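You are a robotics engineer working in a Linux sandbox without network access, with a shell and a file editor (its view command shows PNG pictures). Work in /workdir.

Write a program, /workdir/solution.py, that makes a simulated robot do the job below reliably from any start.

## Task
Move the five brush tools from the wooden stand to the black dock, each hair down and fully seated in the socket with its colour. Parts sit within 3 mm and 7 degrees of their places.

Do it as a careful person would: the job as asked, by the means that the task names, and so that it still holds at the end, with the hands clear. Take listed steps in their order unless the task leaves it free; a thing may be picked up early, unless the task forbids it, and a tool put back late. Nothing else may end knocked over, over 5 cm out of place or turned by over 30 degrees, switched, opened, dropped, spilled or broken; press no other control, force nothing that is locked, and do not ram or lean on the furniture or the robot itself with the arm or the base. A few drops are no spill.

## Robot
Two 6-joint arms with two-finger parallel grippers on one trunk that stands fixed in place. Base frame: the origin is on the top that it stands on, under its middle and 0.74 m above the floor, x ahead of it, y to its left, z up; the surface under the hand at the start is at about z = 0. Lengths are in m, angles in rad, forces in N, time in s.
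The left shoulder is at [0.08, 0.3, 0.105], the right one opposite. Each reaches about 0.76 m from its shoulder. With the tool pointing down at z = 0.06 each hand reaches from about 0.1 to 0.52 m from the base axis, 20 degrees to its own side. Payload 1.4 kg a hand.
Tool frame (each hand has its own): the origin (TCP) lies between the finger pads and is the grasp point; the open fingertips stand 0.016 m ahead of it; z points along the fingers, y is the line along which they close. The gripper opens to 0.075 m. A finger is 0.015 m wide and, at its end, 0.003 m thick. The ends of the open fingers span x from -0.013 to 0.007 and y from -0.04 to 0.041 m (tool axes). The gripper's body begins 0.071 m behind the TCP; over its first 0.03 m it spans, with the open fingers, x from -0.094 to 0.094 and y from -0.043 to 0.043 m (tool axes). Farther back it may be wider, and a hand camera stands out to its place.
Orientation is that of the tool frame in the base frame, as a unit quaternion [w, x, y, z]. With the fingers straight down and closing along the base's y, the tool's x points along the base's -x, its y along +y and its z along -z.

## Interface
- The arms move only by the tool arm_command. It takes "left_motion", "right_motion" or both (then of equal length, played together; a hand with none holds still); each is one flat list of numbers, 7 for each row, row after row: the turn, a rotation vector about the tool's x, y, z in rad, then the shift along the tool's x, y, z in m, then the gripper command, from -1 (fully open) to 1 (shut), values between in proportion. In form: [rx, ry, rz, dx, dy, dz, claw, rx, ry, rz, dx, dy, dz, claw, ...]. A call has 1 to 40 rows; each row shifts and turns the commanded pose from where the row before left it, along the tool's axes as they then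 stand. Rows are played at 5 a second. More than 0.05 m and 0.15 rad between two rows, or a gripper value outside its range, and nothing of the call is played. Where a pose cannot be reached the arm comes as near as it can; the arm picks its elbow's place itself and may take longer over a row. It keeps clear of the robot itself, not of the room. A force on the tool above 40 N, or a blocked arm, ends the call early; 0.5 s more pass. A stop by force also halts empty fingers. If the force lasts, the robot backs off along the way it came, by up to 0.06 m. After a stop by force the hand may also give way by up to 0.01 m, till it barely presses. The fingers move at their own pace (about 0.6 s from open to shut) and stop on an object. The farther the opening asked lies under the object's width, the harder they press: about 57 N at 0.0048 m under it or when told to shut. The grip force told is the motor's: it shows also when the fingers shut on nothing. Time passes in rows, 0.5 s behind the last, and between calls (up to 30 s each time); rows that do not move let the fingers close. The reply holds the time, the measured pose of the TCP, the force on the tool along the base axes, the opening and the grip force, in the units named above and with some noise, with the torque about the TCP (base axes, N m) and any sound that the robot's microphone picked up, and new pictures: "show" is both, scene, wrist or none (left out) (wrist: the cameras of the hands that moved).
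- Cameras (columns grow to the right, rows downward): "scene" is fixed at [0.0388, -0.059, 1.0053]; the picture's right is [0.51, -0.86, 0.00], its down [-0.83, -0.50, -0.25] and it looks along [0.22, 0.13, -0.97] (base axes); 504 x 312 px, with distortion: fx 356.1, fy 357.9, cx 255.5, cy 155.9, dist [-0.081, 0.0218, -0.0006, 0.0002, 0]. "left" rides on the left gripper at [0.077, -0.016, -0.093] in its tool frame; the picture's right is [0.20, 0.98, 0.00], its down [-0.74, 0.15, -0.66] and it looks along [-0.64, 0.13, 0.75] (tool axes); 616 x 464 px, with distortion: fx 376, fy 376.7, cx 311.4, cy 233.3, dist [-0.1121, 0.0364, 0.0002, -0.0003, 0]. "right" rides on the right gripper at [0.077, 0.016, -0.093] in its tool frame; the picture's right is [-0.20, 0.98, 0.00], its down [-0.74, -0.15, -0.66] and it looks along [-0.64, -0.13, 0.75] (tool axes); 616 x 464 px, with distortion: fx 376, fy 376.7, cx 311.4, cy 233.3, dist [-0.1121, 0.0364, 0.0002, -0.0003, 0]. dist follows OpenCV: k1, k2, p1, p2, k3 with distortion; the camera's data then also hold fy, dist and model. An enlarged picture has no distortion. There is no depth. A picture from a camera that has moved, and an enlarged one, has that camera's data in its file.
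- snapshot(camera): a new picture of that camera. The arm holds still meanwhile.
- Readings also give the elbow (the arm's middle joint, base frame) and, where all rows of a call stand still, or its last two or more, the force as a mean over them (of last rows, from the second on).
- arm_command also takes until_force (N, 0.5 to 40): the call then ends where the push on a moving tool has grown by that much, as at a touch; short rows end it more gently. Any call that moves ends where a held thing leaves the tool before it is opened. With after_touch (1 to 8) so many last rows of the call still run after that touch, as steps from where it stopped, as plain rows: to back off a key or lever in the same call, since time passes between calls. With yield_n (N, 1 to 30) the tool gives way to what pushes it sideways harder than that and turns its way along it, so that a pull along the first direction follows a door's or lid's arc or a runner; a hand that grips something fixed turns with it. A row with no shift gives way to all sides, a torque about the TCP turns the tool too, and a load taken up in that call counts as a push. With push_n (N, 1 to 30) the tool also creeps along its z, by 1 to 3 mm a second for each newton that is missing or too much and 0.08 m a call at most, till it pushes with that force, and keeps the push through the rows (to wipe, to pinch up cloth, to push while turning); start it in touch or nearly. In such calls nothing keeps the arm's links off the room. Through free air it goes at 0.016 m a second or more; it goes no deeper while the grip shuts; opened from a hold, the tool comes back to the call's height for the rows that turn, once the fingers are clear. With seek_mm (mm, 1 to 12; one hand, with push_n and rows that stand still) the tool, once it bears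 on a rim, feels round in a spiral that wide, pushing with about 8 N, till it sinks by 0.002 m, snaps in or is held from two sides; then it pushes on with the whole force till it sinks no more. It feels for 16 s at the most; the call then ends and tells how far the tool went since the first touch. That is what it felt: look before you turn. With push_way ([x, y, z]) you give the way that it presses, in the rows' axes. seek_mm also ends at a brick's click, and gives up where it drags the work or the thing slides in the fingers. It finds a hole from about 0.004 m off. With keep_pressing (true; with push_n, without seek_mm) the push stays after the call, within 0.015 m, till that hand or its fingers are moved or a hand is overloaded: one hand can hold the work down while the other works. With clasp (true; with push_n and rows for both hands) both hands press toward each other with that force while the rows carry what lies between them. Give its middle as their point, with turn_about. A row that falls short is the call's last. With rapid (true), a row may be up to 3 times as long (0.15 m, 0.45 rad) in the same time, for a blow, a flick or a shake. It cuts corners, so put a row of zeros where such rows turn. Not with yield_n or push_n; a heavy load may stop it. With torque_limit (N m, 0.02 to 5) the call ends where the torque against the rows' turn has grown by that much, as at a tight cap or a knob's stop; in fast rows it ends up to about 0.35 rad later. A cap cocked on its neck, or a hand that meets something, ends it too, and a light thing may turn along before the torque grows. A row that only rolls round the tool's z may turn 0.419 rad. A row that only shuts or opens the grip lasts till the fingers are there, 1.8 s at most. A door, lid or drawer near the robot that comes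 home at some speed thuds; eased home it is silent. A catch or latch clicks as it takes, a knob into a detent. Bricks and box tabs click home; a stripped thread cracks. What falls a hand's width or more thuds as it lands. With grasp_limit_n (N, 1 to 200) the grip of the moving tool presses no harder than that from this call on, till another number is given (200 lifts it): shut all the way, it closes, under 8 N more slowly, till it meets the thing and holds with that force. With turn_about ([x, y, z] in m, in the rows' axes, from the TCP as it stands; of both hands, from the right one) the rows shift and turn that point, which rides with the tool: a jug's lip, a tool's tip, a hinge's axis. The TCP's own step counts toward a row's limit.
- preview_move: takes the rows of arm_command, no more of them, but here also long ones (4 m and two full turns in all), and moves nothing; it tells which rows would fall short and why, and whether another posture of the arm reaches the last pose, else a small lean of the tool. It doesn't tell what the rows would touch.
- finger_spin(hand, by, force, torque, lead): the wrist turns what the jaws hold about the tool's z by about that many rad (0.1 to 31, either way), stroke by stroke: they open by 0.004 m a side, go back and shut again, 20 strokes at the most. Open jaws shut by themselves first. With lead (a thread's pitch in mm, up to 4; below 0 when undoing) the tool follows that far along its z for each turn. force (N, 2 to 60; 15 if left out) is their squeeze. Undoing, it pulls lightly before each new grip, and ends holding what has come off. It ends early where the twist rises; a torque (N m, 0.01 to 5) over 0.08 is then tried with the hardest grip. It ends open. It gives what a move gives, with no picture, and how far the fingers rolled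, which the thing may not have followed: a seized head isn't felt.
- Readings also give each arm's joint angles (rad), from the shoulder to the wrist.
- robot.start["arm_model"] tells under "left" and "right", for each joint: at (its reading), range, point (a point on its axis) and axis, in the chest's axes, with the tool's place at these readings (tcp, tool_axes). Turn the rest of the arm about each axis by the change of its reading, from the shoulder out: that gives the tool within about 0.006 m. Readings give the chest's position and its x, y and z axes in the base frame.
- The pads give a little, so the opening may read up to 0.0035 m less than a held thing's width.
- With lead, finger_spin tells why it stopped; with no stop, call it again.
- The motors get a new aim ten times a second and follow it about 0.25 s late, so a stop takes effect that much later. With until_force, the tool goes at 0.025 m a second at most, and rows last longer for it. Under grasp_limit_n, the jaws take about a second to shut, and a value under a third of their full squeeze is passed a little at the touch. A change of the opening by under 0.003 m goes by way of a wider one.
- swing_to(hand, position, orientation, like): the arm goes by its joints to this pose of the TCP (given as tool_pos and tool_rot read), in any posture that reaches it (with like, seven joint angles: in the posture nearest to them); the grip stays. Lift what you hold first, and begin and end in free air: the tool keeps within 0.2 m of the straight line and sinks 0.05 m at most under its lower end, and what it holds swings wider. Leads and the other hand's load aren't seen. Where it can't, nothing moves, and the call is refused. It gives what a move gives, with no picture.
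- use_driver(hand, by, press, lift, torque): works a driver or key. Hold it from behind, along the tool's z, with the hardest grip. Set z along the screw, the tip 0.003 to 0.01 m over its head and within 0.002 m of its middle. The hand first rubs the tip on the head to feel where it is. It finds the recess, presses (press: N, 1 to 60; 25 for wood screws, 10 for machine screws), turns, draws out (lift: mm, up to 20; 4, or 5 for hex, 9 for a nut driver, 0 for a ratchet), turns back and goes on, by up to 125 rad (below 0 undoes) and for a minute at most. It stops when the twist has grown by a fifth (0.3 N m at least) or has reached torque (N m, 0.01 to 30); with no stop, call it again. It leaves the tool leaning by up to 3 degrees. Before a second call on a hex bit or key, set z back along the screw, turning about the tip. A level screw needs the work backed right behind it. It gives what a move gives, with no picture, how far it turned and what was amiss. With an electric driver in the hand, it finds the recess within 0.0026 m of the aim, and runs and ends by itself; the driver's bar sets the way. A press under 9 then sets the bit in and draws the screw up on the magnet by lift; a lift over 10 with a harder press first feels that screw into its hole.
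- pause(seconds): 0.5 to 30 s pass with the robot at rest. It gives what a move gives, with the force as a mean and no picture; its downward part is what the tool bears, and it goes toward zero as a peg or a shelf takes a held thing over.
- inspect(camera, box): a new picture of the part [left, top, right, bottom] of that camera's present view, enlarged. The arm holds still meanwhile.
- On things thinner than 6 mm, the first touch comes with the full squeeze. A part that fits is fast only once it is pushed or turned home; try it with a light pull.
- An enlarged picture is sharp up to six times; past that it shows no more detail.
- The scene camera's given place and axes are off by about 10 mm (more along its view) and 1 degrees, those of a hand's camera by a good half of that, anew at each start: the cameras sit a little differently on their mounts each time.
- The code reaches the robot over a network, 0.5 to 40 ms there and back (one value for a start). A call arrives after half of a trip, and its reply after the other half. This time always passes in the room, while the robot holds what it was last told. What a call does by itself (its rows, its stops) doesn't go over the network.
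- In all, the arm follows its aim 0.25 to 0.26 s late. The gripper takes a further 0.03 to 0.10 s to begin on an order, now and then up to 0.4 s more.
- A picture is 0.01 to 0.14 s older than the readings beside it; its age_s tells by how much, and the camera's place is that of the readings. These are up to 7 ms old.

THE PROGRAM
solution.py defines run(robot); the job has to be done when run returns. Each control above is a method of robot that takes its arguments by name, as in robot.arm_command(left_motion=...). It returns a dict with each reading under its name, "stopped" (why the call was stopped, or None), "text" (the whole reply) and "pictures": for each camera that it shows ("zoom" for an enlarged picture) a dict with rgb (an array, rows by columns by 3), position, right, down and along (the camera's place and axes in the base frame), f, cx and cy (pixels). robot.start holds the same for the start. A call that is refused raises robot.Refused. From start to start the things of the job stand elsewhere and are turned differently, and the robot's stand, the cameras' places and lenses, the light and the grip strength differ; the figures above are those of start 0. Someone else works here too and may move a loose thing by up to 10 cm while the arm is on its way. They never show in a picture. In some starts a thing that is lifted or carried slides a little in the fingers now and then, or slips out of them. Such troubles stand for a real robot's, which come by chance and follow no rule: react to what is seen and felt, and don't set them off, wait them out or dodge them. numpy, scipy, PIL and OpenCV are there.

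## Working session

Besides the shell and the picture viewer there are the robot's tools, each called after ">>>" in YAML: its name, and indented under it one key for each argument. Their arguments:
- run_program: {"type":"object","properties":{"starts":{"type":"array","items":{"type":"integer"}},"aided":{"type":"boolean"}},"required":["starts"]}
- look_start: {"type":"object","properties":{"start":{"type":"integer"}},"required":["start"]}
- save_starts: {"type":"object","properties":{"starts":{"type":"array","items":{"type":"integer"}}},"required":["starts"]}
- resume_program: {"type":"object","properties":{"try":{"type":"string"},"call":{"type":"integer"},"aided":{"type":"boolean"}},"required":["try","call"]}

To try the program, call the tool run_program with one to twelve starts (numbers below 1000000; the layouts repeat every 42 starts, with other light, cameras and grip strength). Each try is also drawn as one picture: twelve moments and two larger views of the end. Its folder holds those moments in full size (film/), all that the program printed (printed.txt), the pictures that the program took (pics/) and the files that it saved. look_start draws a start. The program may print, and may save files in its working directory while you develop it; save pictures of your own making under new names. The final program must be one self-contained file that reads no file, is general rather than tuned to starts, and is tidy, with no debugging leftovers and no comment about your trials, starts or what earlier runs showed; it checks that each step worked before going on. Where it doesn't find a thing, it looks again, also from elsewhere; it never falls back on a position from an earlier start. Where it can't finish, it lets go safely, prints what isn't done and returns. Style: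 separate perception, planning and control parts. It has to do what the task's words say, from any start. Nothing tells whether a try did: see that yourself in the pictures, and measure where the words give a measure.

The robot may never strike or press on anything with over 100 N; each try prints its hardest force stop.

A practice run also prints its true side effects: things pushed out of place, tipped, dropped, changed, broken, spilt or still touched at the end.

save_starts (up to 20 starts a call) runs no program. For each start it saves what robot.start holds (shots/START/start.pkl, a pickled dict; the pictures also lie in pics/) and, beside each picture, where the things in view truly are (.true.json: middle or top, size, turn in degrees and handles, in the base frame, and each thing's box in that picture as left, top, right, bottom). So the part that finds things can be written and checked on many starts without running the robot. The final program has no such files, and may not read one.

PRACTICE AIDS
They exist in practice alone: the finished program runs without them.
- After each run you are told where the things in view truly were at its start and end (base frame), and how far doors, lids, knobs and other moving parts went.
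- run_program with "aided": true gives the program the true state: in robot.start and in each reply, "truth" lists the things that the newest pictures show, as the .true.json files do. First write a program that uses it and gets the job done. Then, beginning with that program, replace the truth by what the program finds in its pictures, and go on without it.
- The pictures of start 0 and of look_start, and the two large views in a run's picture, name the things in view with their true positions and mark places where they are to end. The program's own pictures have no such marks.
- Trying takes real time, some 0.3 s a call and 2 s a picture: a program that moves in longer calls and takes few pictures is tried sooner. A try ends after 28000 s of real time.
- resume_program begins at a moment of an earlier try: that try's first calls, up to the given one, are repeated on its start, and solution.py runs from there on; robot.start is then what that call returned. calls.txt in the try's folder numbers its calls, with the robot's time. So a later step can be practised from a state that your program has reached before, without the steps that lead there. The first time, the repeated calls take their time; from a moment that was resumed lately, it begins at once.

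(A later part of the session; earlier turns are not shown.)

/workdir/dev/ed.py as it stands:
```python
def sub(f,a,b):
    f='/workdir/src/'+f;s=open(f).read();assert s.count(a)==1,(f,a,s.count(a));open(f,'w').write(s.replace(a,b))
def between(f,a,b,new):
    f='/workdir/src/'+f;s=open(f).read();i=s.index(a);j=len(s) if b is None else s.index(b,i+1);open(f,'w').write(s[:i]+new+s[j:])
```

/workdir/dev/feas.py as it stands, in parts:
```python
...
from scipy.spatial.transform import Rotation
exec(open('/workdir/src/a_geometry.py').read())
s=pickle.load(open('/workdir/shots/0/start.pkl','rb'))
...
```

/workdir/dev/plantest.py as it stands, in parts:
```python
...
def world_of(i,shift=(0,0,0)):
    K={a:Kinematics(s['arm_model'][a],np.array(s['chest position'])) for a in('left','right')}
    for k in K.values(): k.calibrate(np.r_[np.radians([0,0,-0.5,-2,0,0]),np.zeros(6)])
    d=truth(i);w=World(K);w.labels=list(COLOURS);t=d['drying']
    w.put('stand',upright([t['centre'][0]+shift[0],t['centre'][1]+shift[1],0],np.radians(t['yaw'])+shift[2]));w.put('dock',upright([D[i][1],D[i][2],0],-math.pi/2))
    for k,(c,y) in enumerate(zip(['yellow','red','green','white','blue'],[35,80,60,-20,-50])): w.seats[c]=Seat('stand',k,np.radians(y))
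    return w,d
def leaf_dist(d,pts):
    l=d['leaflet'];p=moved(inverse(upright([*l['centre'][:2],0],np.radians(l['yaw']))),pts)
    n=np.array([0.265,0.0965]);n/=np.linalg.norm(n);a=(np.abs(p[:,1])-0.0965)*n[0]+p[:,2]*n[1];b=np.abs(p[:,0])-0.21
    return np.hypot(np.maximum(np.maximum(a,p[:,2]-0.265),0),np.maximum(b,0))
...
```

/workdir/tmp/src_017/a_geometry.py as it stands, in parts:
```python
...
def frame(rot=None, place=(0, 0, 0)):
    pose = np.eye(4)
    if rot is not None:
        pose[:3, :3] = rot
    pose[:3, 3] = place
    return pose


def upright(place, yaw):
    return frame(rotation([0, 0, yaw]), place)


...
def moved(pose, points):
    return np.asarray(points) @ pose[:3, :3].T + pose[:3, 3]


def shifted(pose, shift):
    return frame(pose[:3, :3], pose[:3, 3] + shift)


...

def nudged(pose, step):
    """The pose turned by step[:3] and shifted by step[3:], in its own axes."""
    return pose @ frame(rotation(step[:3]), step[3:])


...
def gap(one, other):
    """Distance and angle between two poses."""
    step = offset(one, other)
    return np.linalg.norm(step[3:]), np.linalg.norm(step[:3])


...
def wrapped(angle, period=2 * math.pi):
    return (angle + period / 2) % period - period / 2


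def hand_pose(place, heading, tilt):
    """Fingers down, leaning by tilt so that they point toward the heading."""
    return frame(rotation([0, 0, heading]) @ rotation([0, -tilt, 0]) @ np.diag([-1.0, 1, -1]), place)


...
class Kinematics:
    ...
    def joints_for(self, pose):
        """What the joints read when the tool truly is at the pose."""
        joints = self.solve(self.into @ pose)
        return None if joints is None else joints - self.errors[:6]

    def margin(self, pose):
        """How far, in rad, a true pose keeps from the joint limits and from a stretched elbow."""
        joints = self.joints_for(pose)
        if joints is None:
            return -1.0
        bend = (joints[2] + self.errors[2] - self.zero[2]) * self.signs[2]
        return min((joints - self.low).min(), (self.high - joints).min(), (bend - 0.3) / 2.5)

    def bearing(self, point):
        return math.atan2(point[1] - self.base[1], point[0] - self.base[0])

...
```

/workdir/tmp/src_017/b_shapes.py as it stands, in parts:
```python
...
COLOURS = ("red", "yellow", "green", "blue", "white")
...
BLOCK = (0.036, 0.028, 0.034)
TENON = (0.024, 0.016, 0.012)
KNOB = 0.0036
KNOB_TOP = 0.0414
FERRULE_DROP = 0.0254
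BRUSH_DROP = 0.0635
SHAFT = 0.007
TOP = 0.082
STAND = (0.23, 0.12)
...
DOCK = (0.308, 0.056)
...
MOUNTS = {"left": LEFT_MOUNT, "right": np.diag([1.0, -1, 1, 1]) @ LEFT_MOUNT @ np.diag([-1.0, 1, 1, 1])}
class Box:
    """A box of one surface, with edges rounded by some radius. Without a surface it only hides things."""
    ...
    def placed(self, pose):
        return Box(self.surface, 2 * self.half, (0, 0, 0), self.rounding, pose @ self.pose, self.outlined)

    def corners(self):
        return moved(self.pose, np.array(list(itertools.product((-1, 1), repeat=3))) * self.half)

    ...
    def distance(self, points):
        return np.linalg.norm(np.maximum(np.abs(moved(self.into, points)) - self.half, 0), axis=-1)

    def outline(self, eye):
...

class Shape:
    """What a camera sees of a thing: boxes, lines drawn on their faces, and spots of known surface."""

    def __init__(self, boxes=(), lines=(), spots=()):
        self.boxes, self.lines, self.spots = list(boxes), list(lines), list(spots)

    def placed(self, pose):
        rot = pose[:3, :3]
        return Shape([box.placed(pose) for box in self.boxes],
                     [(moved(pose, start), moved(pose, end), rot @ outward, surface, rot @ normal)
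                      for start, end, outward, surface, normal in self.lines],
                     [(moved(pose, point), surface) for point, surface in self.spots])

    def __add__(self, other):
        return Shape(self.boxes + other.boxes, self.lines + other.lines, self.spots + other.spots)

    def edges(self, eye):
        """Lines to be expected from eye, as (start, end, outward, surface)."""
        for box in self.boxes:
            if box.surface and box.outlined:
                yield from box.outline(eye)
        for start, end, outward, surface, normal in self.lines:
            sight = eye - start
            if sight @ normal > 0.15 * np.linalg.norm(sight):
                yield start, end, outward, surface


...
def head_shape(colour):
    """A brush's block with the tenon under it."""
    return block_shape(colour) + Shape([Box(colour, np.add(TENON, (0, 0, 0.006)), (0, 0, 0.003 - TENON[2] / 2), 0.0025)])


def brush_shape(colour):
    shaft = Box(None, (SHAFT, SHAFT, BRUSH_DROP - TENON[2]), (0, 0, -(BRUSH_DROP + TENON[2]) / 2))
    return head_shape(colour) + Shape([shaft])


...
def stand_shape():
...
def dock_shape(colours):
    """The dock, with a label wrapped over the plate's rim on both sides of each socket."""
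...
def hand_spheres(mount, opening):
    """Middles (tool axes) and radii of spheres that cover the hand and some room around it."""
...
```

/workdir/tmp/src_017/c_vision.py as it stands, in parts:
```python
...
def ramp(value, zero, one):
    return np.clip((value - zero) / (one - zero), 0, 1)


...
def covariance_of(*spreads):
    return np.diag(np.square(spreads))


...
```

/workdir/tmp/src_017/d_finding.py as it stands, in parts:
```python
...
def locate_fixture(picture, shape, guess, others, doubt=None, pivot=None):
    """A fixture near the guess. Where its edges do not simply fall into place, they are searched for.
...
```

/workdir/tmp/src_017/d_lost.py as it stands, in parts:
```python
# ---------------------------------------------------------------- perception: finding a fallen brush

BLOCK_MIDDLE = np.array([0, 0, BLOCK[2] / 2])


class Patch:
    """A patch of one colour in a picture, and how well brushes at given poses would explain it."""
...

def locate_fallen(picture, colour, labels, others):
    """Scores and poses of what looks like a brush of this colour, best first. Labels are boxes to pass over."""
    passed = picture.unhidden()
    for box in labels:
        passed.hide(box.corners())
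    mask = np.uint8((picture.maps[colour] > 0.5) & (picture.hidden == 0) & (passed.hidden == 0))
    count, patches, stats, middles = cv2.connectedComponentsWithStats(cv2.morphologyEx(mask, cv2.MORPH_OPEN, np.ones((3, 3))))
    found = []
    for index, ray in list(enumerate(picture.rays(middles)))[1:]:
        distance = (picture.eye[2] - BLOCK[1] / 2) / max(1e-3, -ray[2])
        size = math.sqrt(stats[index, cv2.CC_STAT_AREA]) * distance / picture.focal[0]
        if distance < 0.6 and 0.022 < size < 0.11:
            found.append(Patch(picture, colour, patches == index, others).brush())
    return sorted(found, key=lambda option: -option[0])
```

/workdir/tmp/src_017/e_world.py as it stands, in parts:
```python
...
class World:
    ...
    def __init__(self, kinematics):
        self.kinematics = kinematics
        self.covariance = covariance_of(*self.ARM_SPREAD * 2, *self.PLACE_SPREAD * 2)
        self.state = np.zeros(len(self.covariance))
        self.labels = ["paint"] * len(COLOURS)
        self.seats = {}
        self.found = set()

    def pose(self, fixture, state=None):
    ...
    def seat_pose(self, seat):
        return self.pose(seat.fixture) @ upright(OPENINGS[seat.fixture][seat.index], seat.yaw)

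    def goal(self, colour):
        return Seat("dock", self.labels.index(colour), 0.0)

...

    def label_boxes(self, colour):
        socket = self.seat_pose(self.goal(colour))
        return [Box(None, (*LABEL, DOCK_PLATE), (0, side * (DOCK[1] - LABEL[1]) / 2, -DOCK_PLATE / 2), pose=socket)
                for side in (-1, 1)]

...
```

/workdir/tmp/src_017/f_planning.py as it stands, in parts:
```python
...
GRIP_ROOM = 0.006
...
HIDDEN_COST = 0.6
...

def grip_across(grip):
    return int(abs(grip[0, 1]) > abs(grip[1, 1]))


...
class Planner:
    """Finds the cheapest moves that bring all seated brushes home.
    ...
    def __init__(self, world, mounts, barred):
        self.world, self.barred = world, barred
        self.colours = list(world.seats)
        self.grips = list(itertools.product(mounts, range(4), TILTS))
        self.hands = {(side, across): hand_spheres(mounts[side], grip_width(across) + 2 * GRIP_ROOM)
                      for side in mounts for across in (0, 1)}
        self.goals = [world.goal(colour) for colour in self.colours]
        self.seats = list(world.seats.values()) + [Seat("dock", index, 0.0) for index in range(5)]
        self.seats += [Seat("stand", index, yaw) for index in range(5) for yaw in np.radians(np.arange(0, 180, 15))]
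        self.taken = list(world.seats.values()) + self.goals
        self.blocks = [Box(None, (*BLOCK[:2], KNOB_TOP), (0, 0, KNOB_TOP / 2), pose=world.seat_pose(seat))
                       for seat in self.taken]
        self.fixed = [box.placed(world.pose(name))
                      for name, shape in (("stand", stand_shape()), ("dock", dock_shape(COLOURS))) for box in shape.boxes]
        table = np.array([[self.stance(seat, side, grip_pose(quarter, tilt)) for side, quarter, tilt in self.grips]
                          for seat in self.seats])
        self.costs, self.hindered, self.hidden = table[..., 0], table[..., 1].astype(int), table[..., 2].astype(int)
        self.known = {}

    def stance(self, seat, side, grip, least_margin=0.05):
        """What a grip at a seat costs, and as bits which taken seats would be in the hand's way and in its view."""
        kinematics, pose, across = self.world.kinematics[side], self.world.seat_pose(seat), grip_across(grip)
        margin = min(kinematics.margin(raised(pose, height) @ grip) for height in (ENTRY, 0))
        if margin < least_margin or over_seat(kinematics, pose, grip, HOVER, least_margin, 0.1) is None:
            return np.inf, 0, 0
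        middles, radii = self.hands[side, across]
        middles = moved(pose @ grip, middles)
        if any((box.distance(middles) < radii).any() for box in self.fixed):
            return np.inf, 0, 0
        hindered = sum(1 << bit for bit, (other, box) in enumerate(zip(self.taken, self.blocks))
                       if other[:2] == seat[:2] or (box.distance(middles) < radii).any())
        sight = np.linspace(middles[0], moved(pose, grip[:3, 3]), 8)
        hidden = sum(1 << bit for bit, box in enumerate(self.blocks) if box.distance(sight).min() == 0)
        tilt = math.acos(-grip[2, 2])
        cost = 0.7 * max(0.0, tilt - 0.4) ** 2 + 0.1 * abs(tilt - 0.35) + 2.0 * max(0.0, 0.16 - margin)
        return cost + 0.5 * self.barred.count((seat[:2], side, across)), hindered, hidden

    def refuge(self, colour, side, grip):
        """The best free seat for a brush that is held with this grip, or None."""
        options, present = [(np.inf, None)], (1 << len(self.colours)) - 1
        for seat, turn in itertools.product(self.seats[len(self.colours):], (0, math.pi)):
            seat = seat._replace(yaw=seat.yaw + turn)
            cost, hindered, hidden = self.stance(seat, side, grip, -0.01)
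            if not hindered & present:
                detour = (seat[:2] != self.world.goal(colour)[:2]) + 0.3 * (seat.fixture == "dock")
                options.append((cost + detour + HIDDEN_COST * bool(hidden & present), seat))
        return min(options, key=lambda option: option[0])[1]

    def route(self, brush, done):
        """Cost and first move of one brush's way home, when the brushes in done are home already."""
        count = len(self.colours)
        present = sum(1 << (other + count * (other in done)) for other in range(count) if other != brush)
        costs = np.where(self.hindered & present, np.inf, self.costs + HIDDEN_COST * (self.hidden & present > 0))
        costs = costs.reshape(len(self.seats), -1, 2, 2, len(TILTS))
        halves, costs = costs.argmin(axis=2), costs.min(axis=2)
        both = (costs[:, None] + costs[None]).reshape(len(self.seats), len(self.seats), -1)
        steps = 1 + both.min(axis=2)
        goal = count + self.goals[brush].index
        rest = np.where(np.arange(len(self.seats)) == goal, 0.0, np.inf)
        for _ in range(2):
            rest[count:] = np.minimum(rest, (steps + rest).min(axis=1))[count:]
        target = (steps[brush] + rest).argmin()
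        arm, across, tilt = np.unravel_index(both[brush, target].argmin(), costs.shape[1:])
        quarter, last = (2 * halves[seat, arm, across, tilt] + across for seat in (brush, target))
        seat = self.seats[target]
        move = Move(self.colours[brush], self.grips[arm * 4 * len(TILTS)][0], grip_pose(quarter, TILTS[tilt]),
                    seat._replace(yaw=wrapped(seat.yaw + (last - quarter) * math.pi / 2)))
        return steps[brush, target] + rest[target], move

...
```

```bash
cd /workdir/dev; python - <<'EOF'
from ed import *
# geometry
sub('a_geometry.py','''def nudged(pose, step):''','''def backed(tool, distance):
    """The tool drawn back along its fingers."""
    return shifted(tool, -distance * tool[:3, 2])


def nudged(pose, step):''')
between('a_geometry.py','    def margin(self, pose):','    def bearing','''    def margin(self, pose):
        """How far, in rad, a true pose keeps from the joint limits, a stretched elbow and a wrist above the base."""
        joints = self.joints_for(pose)
        if joints is None:
            return -1.0
        bend = (joints[2] + self.errors[2] - self.zero[2]) * self.signs[2]
        out = math.dist(moved(self.into @ pose, self.wrist_in_tool)[:2], self.base[:2])
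        return min((joints - self.low).min(), (self.high - joints).min(), (bend - 0.3) / 2.5, 3 * (out - 0.035))

''')
# shapes
sub('b_shapes.py','''        return np.linalg.norm(np.maximum(np.abs(moved(self.into, points)) - self.half, 0), axis=-1)
''','''        """How far the points lie outside the box; below zero inside."""
        beyond = np.abs(moved(self.into, points)) - self.half
        return np.linalg.norm(np.maximum(beyond, 0), axis=-1) + np.minimum(beyond.max(axis=-1), 0)
''')
sub('b_shapes.py','''class Shape:''','''TABLE = Box(None, (3, 3, 0.1), (0, 0, -0.05))


class Shape:''')
sub('b_shapes.py','''KNOB = 0.0036
''','''BLOCK_MIDDLE = np.array([0, 0, BLOCK[2] / 2])
KNOB = 0.0036
''')
sub('d_lost.py','''BLOCK_MIDDLE = np.array([0, 0, BLOCK[2] / 2])


''','')
sub('d_lost.py','finding a fallen brush','finding a loose brush')
sub('d_lost.py','def locate_fallen(','def spot_loose(')
open('/workdir/src/d_lost.py','a').write('''

def is_alike(one, other):
    """Whether two poses of a brush agree, but for a half turn about its shaft."""
    return any(np.less(gap(one, other @ upright((0, 0, 0), turn)), (0.02, 0.4)).all() for turn in (0, math.pi))


def locate_loose(picture, colour, guess, others):
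    """A loose brush close to the camera. One that lies flat has little room to be tilted."""
    tilt = 0.02 if abs(guess[2, 2]) < 0.02 else 0.12
    doubt = covariance_of(tilt, tilt, 0.1, 0.006, 0.006, 0.004)
    return locate_fixture(picture, head_shape(colour), guess, others, doubt, frame(place=moved(guess, BLOCK_MIDDLE)))
''')
# world
sub('e_world.py','''        self.seats = {}
''','''        self.seats = {}
        self.last_seen = {}  # places of brushes that are in no seat
''')
sub('e_world.py','''    def label_boxes(''','''    def solids(self):
        """The fixtures as if they were solid, and the brushes in them."""
        boxes = [Box(None, (*size, TOP), (0, 0, -TOP / 2), pose=self.pose(fixture))
                 for fixture, size in (("stand", STAND), ("dock", DOCK))]
        return boxes + [self.room_of(seat) for seat in self.seats.values()]

    def room_of(self, seat):
        """What a brush takes up above its seat."""
        return Box(None, (*BLOCK[:2], KNOB_TOP), (0, 0, KNOB_TOP / 2), pose=self.seat_pose(seat))

    def label_boxes(''')
# planning
sub('f_planning.py','''        self.blocks = [Box(None, (*BLOCK[:2], KNOB_TOP), (0, 0, KNOB_TOP / 2), pose=world.seat_pose(seat))
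                       for seat in self.taken]
        self.fixed = [box.placed(world.pose(name))
                      for name, shape in (("stand", stand_shape()), ("dock", dock_shape(COLOURS))) for box in shape.boxes]
''','''        self.blocks = [world.room_of(seat) for seat in self.taken]
        self.fixed = [TABLE] + [box.placed(world.pose(name)) for name, shape in
                                (("stand", stand_shape()), ("dock", dock_shape(COLOURS))) for box in shape.boxes]
''')
sub('f_planning.py','box.distance(sight).min() == 0','box.distance(sight).min() < 0')
sub('f_planning.py','''        tilt = math.acos(-grip[2, 2])
''','''        tilt = tilt_of(grip)
''')
sub('f_planning.py','''def grip_across(grip):''','''def tilt_of(grip):
    return math.acos(np.clip(-grip[2, 2], -1, 1))


def grip_across(grip):''')
between('f_planning.py','    def refuge(','    def route(','''    def refuge(self, colour, side, grip, least_margin):
        """The cost of the best free seat for a brush that is held with this grip, and that seat or None."""
        options, present = [(np.inf, None)], (1 << len(self.colours)) - 1
        if grip[2, 3] < 0 or tilt_of(grip) > MOST_TILT:
            return options[0]
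        for seat, turn in itertools.product(self.seats[len(self.colours):], (0, math.pi)):
            seat = seat._replace(yaw=seat.yaw + turn)
            cost, hindered, hidden = self.stance(seat, side, grip, least_margin)
            if not hindered & present:
                detour = (seat[:2] != self.world.goal(colour)[:2]) + 0.3 * (seat.fixture == "dock")
                options.append((cost + detour + HIDDEN_COST * bool(hidden & present), seat))
        return min(options, key=lambda option: option[0])

''')
sub('f_planning.py','''HOVER = ''','''MOST_TILT = math.radians(72)
HOVER = ''')
open('/workdir/src/f_rescue.py','w').write('''# ---------------------------------------------------------------- planning: brushes that lie about

APPROACH = 0.08
FERRULE = np.array([0, 0, -0.031])
CLEAR_TO = 0.36  # the table is free of other things than the fixtures up to this x

# A way to take hold of a loose brush: the tool in the brush's frame, and the width between the pads.
Hold = namedtuple("Hold", "kind grip width cost")


def loose_holds():
    """Holds on the block, which may be shallow or a little out of square, and on the ferrule from any side."""
    for heading, tilt in itertools.product(np.radians(np.arange(0, 360, 15)), np.radians(np.arange(-130, 131, 10))):
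        askew = abs(wrapped(heading, math.pi / 2))
        if askew < 0.3:
            width = np.abs([math.sin(heading), math.cos(heading)]) @ BLOCK[:2]
            for kind, back, cost in (("deep", 0.009, 0.0), ("shallow", 0.017, 0.6)):
                yield Hold(kind, backed(hand_pose(BLOCK_MIDDLE, heading, tilt), back), width, cost + 2 * askew)
        if abs(math.cos(tilt)) < 0.6:
            yield Hold("ferrule", backed(hand_pose(FERRULE, heading, tilt), 0.008), SHAFT, 0.7)


def lying_poses(x, y):
    """A brush flat on the table with its middle at this place: on each side, turned all ways."""
    for quarter, yaw in itertools.product(range(4), np.radians(np.arange(0, 360, 30))):
        rot = Rotation.from_euler("zyz", (quarter * math.pi / 2, math.pi / 2, yaw)).as_matrix()
        yield frame(rot, (x, y, BLOCK[quarter % 2] / 2) + 0.011 * rot[:, 2])


class Rescue:
    """Plans how a loose brush gets into a seat: at once, or after it is laid down where it is easier to take."""

    def __init__(self, planner, mounts, colour):
        self.planner, self.world, self.mounts, self.colour = planner, planner.world, mounts, colour
        bases = [(0, 0)] + [kinematics.base[:2] for kinematics in self.world.kinematics.values()]
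        self.solids = self.world.solids() + [Box(None, (0.11, 0.11, 0.6), (x, y, 0.3)) for x, y in bases]
        self.head = head_shape(colour).boxes
        self.holds = list(loose_holds())
        self.hands, self.refuges = {}, {}

    def access(self, side, brush, hold):
        """What it costs to bring the open hand around a brush and away again."""
        kinematics, tool = self.world.kinematics[side], brush @ hold.grip
        if tool[2, 2] > -0.5 or tool[1, 3] * np.sign(kinematics.base[1]) < -0.2:
            return np.inf
        way = [backed(tool, share * APPROACH) for share in (0, 0.5, 1)]
        margin = min(kinematics.margin(pose) for pose in way)
        if margin < 0.04:
            return np.inf
        if (side, hold.width) not in self.hands:
            self.hands[side, hold.width] = hand_spheres(self.mounts[side], hold.width + 2 * GRIP_ROOM)
        middles, radii = self.hands[side, hold.width]
        if any((box.distance(moved(pose, middles)) < radii).any()
               for box, pose in ((TABLE, tool), *((box, hold.grip) for box in self.head))):
            return np.inf
        middles = np.array([moved(pose, middles) for pose in way])
        room = min((box.distance(middles) - radii).min() for box in self.solids)
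        if room < -0.005:
            return np.inf
        beyond = (middles[..., 0] + radii - 0.35 * middles[..., 2]).max() - max(CLEAR_TO, brush[0, 3])
        tries = self.planner.barred.count((self.colour, side, hold.kind))
        return hold.cost + 2.0 * max(0.0, 0.16 - margin) + 2.0 * ramp(room, 0.012, -0.005) ** 2 + 30 * max(0.0, beyond) + tries

    def onward(self, side, hold):
        """What it costs to seat a brush that is held so; the same for holds a half turn apart."""
        key = side, grip_across(hold.grip), round(hold.grip[2, 0], 3), round(hold.grip[2, 2], 3)
        if key not in self.refuges:
            self.refuges[key] = self.planner.refuge(self.colour, side, hold.grip, 0.06)[0]
        return self.refuges[key]

    def direct(self, brush):
        """Cost, side and hold of the best way to take a brush and seat it with that same hold."""
        options = [(np.inf, None, None)]
        for side, hold in itertools.product(self.mounts, self.holds):
            cost = np.inf if hold.cost > 1e-6 or tilt_of(hold.grip) > MOST_TILT else self.access(side, brush, hold)
            if cost < np.inf:
                options.append((cost + self.onward(side, hold), side, hold))
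        return min(options, key=lambda option: option[0])

    def take(self, brush):
        """The side and hold to take a loose brush with, or None for both."""
        options = [(DETOUR_COST + self.access(side, brush, hold) + 1 + (brush @ hold.grip)[2, 2], side, hold)
                   for side, hold in itertools.product(self.mounts, self.holds)]
        return min([self.direct(brush), *options], key=lambda option: option[0])[1:]

    def clearing(self, side, hold):
        """The pose in which to lay a held brush on the open table so that it is best taken again, or None."""
        options, open_table = [(np.inf, None)], []
        for x, y in itertools.product((0.15, 0.2, 0.25, 0.3), np.arange(-0.4, 0.41, 0.05)):
            if min(box.distance((x, y, 0.02)) for box in self.solids) > 0.07:
                open_table += [(self.access(side, brush, hold) + 1 + (brush @ hold.grip)[2, 2], brush) for brush in lying_poses(x, y)]
        for cost, brush in sorted(open_table, key=lambda option: option[0]):
            if cost < min(option[0] for option in options):
                options.append((cost + min(10.0, self.direct(brush)[0]), brush))
        return min(options, key=lambda option: option[0])[1]

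    def way_out(self, brush, hold):
        """The shift along its own shaft that draws a brush out of a hole or out from under a fixture."""
        way = brush[:3, 2] * np.sign(hold.grip[2, 3] * (hold.kind != "ferrule") - (hold.kind == "ferrule"))
        way[2] = max(way[2], 0.02)
        axis = moved(brush, np.linspace((0, 0, -BRUSH_DROP), (0, 0, KNOB_TOP), 12))
        for distance in np.arange(0, 0.085, 0.01):
            if all(box.distance(axis + distance * way).min() > 0 for box in self.solids[:2]):
                break
        return distance * way
''')
sub('f_rescue.py','CLEAR_TO = ','DETOUR_COST = 2.5\nCLEAR_TO = ')
sub('f_rescue.py','''brush[:3, 2] * np.sign(hold.grip[2, 3] * (hold.kind != "ferrule") - (hold.kind == "ferrule"))''','''brush[:3, 2] * (-1 if hold.kind == "ferrule" else 1)''')
EOF
cat > rescuetest.py <<'EOF'
from plantest import *
from multiprocessing import Pool
def one(k):
    rng=np.random.default_rng(k);i=k%42;w,d=world_of(i)
    order=rng.permutation(5);n=rng.integers(0,5)
    for j in order[:n]: w.seats[COLOURS[j]]=w.goal(COLOURS[j])
    c=COLOURS[order[n]];del w.seats[c];sol=w.solids()
    while 1:
        x,y=rng.normal((0.28,-0.05),(0.11,0.17));q=rng.integers(4);rot=Rotation.from_euler("zyz",(q*np.pi/2,np.pi/2,rng.uniform(0,6.28))).as_matrix()
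        b=frame(rot,(x,y,BLOCK[q%2]/2));pts=np.vstack([bx.placed(b).corners() for bx in brush_shape(c).boxes])
        if x>0.07 and min(s_.distance(pts).min() for s_ in sol)>0 and leaf_dist(d,pts).min()>0 and min(np.hypot(x-.06,abs(y)-.3),np.hypot(x,y))>0.08: break
    t0=time.time();R=Rescue(Planner(w,MOUNTS,[]),MOUNTS,c);t1=time.time();out=[];near=9;ok=False
    for _ in range(3):
        side,h=R.take(b)
        if side is None: out.append('NONE');break
        mid,r=hand_spheres(MOUNTS[side],0.05);near=min(near,*[(leaf_dist(d,moved(backed(b@h.grip,bk),mid))-r).min() for bk in(0,.08)])
        out.append('%s %s t%d c%.1f'%(side[0],h.kind,round(np.degrees(tilt_of(h.grip))*-np.sign(h.grip[2,0]+1e-9)),R.access(side,b,h)))
        cost,seat=R.planner.refuge(c,side,h.grip,-0.01)
        if seat: out.append('>%s %.1f'%(seat.fixture,cost));ok=True;break
        b=R.clearing(side,h)
        if b is None: out.append('NOCLEAR');break
        out.append('lay(%.2f,%.2f)'%(*b[:2,3],))
    return k,ok,'(%.2f,%.2f) gap %.3f'%(x,y,min(s_.distance(pts).min() for s_ in sol)),' '.join(out),'leaf %.3f'%near,'%.0f+%.0fs'%(t1-t0,time.time()-t1)
if __name__=='__main__':
    R=Pool(2).map(one,range(int(sys.argv[1]),int(sys.argv[2])),1)
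    for r in R: print(*r)
    print(sum(r[1] for r in R),len(R))
EOF
export OMP_NUM_THREADS=1 OPENBLAS_NUM_THREADS=1; time python rescuetest.py 0 30
```

```text
0 True (0.38,-0.17) gap 0.069 r ferrule t-90 c0.7 lay(0.15,-0.01) r deep t-40 c0.1 >dock 0.4 leaf 0.074 1+1s
1 True (0.38,0.03) gap 0.034 r deep t-60 c1.6 >stand 1.4 leaf 0.011 2+0s
2 True (0.24,0.08) gap 0.007 r deep t-40 c0.0 >dock 0.4 leaf 0.258 1+0s
3 True (0.21,-0.23) gap 0.049 r deep t60 c0.2 >dock 0.7 leaf 0.257 1+0s
4 True (0.35,-0.33) gap 0.051 r deep t110 c0.7 lay(0.15,-0.09) l deep t-50 c0.0 >dock 0.5 leaf 0.157 1+1s
5 True (0.22,-0.18) gap 0.038 r deep t100 c0.0 lay(0.19,-0.19) l deep t-50 c0.0 >stand 1.2 leaf 0.150 2+0s
6 True (0.14,-0.07) gap 0.110 r deep t-120 c0.0 lay(0.14,-0.15) r deep t50 c0.0 >dock 0.5 leaf 0.245 1+1s
7 True (0.18,-0.13) gap 0.072 r deep t-90 c0.0 lay(0.20,-0.39) r deep t50 c0.0 >dock 0.5 leaf 0.181 2+1s
8 True (0.24,-0.44) gap 0.100 r deep t-90 c0.0 lay(0.20,-0.39) r deep t50 c0.0 >dock 0.5 leaf 0.188 2+0s
9 True (0.56,0.09) gap 0.130 l deep t-50 c0.5 >stand 1.2 leaf 0.065 2+0s
10 True (0.20,-0.19) gap 0.051 r deep t-100 c0.4 lay(0.20,-0.39) r deep t50 c0.0 >dock 0.5 leaf 0.241 1+1s
11 True (0.45,-0.07) gap 0.110 l deep t-50 c0.7 >stand 1.2 leaf 0.007 2+0s
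12 True (0.21,-0.27) gap 0.051 r deep t100 c0.0 lay(0.20,0.11) l deep t50 c0.0 >dock 0.5 leaf 0.227 1+1s
13 True (0.29,0.17) gap 0.016 l deep t-100 c0.0 lay(0.24,0.41) l deep t50 c0.0 >stand 1.2 leaf 0.140 2+1s
14 True (0.27,-0.03) gap 0.001 r ferrule t100 c1.3 lay(0.19,-0.04) l deep t-40 c0.0 >stand 1.1 leaf 0.178 1+0s
15 True (0.18,0.02) gap 0.015 l deep t-100 c0.0 lay(0.24,0.41) l deep t-50 c0.0 >dock 0.5 leaf 0.271 1+0s
16 True (0.34,-0.11) gap 0.013 l deep t130 c1.2 lay(0.15,0.04) r deep t-40 c0.0 >dock 0.4 leaf 0.067 1+0s
17 True (0.14,-0.37) gap 0.122 r ferrule t-110 c0.9 lay(0.20,-0.21) r deep t50 c0.0 >dock 0.5 leaf 0.280 1+0s
18 True (0.16,0.29) gap 0.104 l ferrule t-100 c0.8 lay(0.24,0.41) l deep t50 c0.0 >stand 1.2 leaf 0.442 2+1s
19 True (0.50,0.09) gap 0.173 l deep t-50 c0.0 >dock 0.5 leaf 0.011 2+0s
20 True (0.18,-0.20) gap 0.068 r deep t50 c0.1 >dock 0.5 leaf 0.323 1+0s
21 True (0.16,-0.09) gap 0.058 r deep t-90 c0.0 lay(0.20,-0.39) r deep t50 c0.0 >dock 0.5 leaf 0.243 1+1s
22 True (0.21,0.20) gap 0.000 l ferrule t100 c0.7 lay(0.19,-0.06) r deep t-40 c0.0 >dock 0.4 leaf 0.258 1+1s
23 True (0.38,0.05) gap 0.000 r ferrule t-90 c3.6 lay(0.19,-0.19) l deep t-50 c0.0 >stand 1.2 leaf 0.040 2+1s
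24 True (0.24,-0.09) gap 0.015 r deep t120 c0.0 lay(0.20,0.11) l deep t50 c0.0 >dock 0.5 leaf 0.263 1+1s
25 True (0.39,-0.14) gap 0.067 r deep t100 c0.7 lay(0.15,-0.09) l deep t-40 c0.0 >stand 1.1 leaf 0.074 1+1s
26 True (0.45,0.18) gap 0.131 l deep t-60 c0.0 >stand 1.4 leaf 0.070 2+0s
27 True (0.23,-0.27) gap 0.020 r deep t120 c0.0 lay(0.16,-0.09) l deep t-50 c0.0 >dock 0.7 leaf 0.294 1+1s
28 True (0.22,-0.00) gap 0.059 l deep t-50 c0.0 >dock 0.8 leaf 0.308 1+0s
29 True (0.22,0.02) gap 0.035 r deep t-90 c0.0 lay(0.15,0.04) r deep t-40 c0.0 >stand 1.1 leaf 0.180 1+1s
30 30
real	0m29.019s
user	0m55.337s
sys	0m0.079s
```

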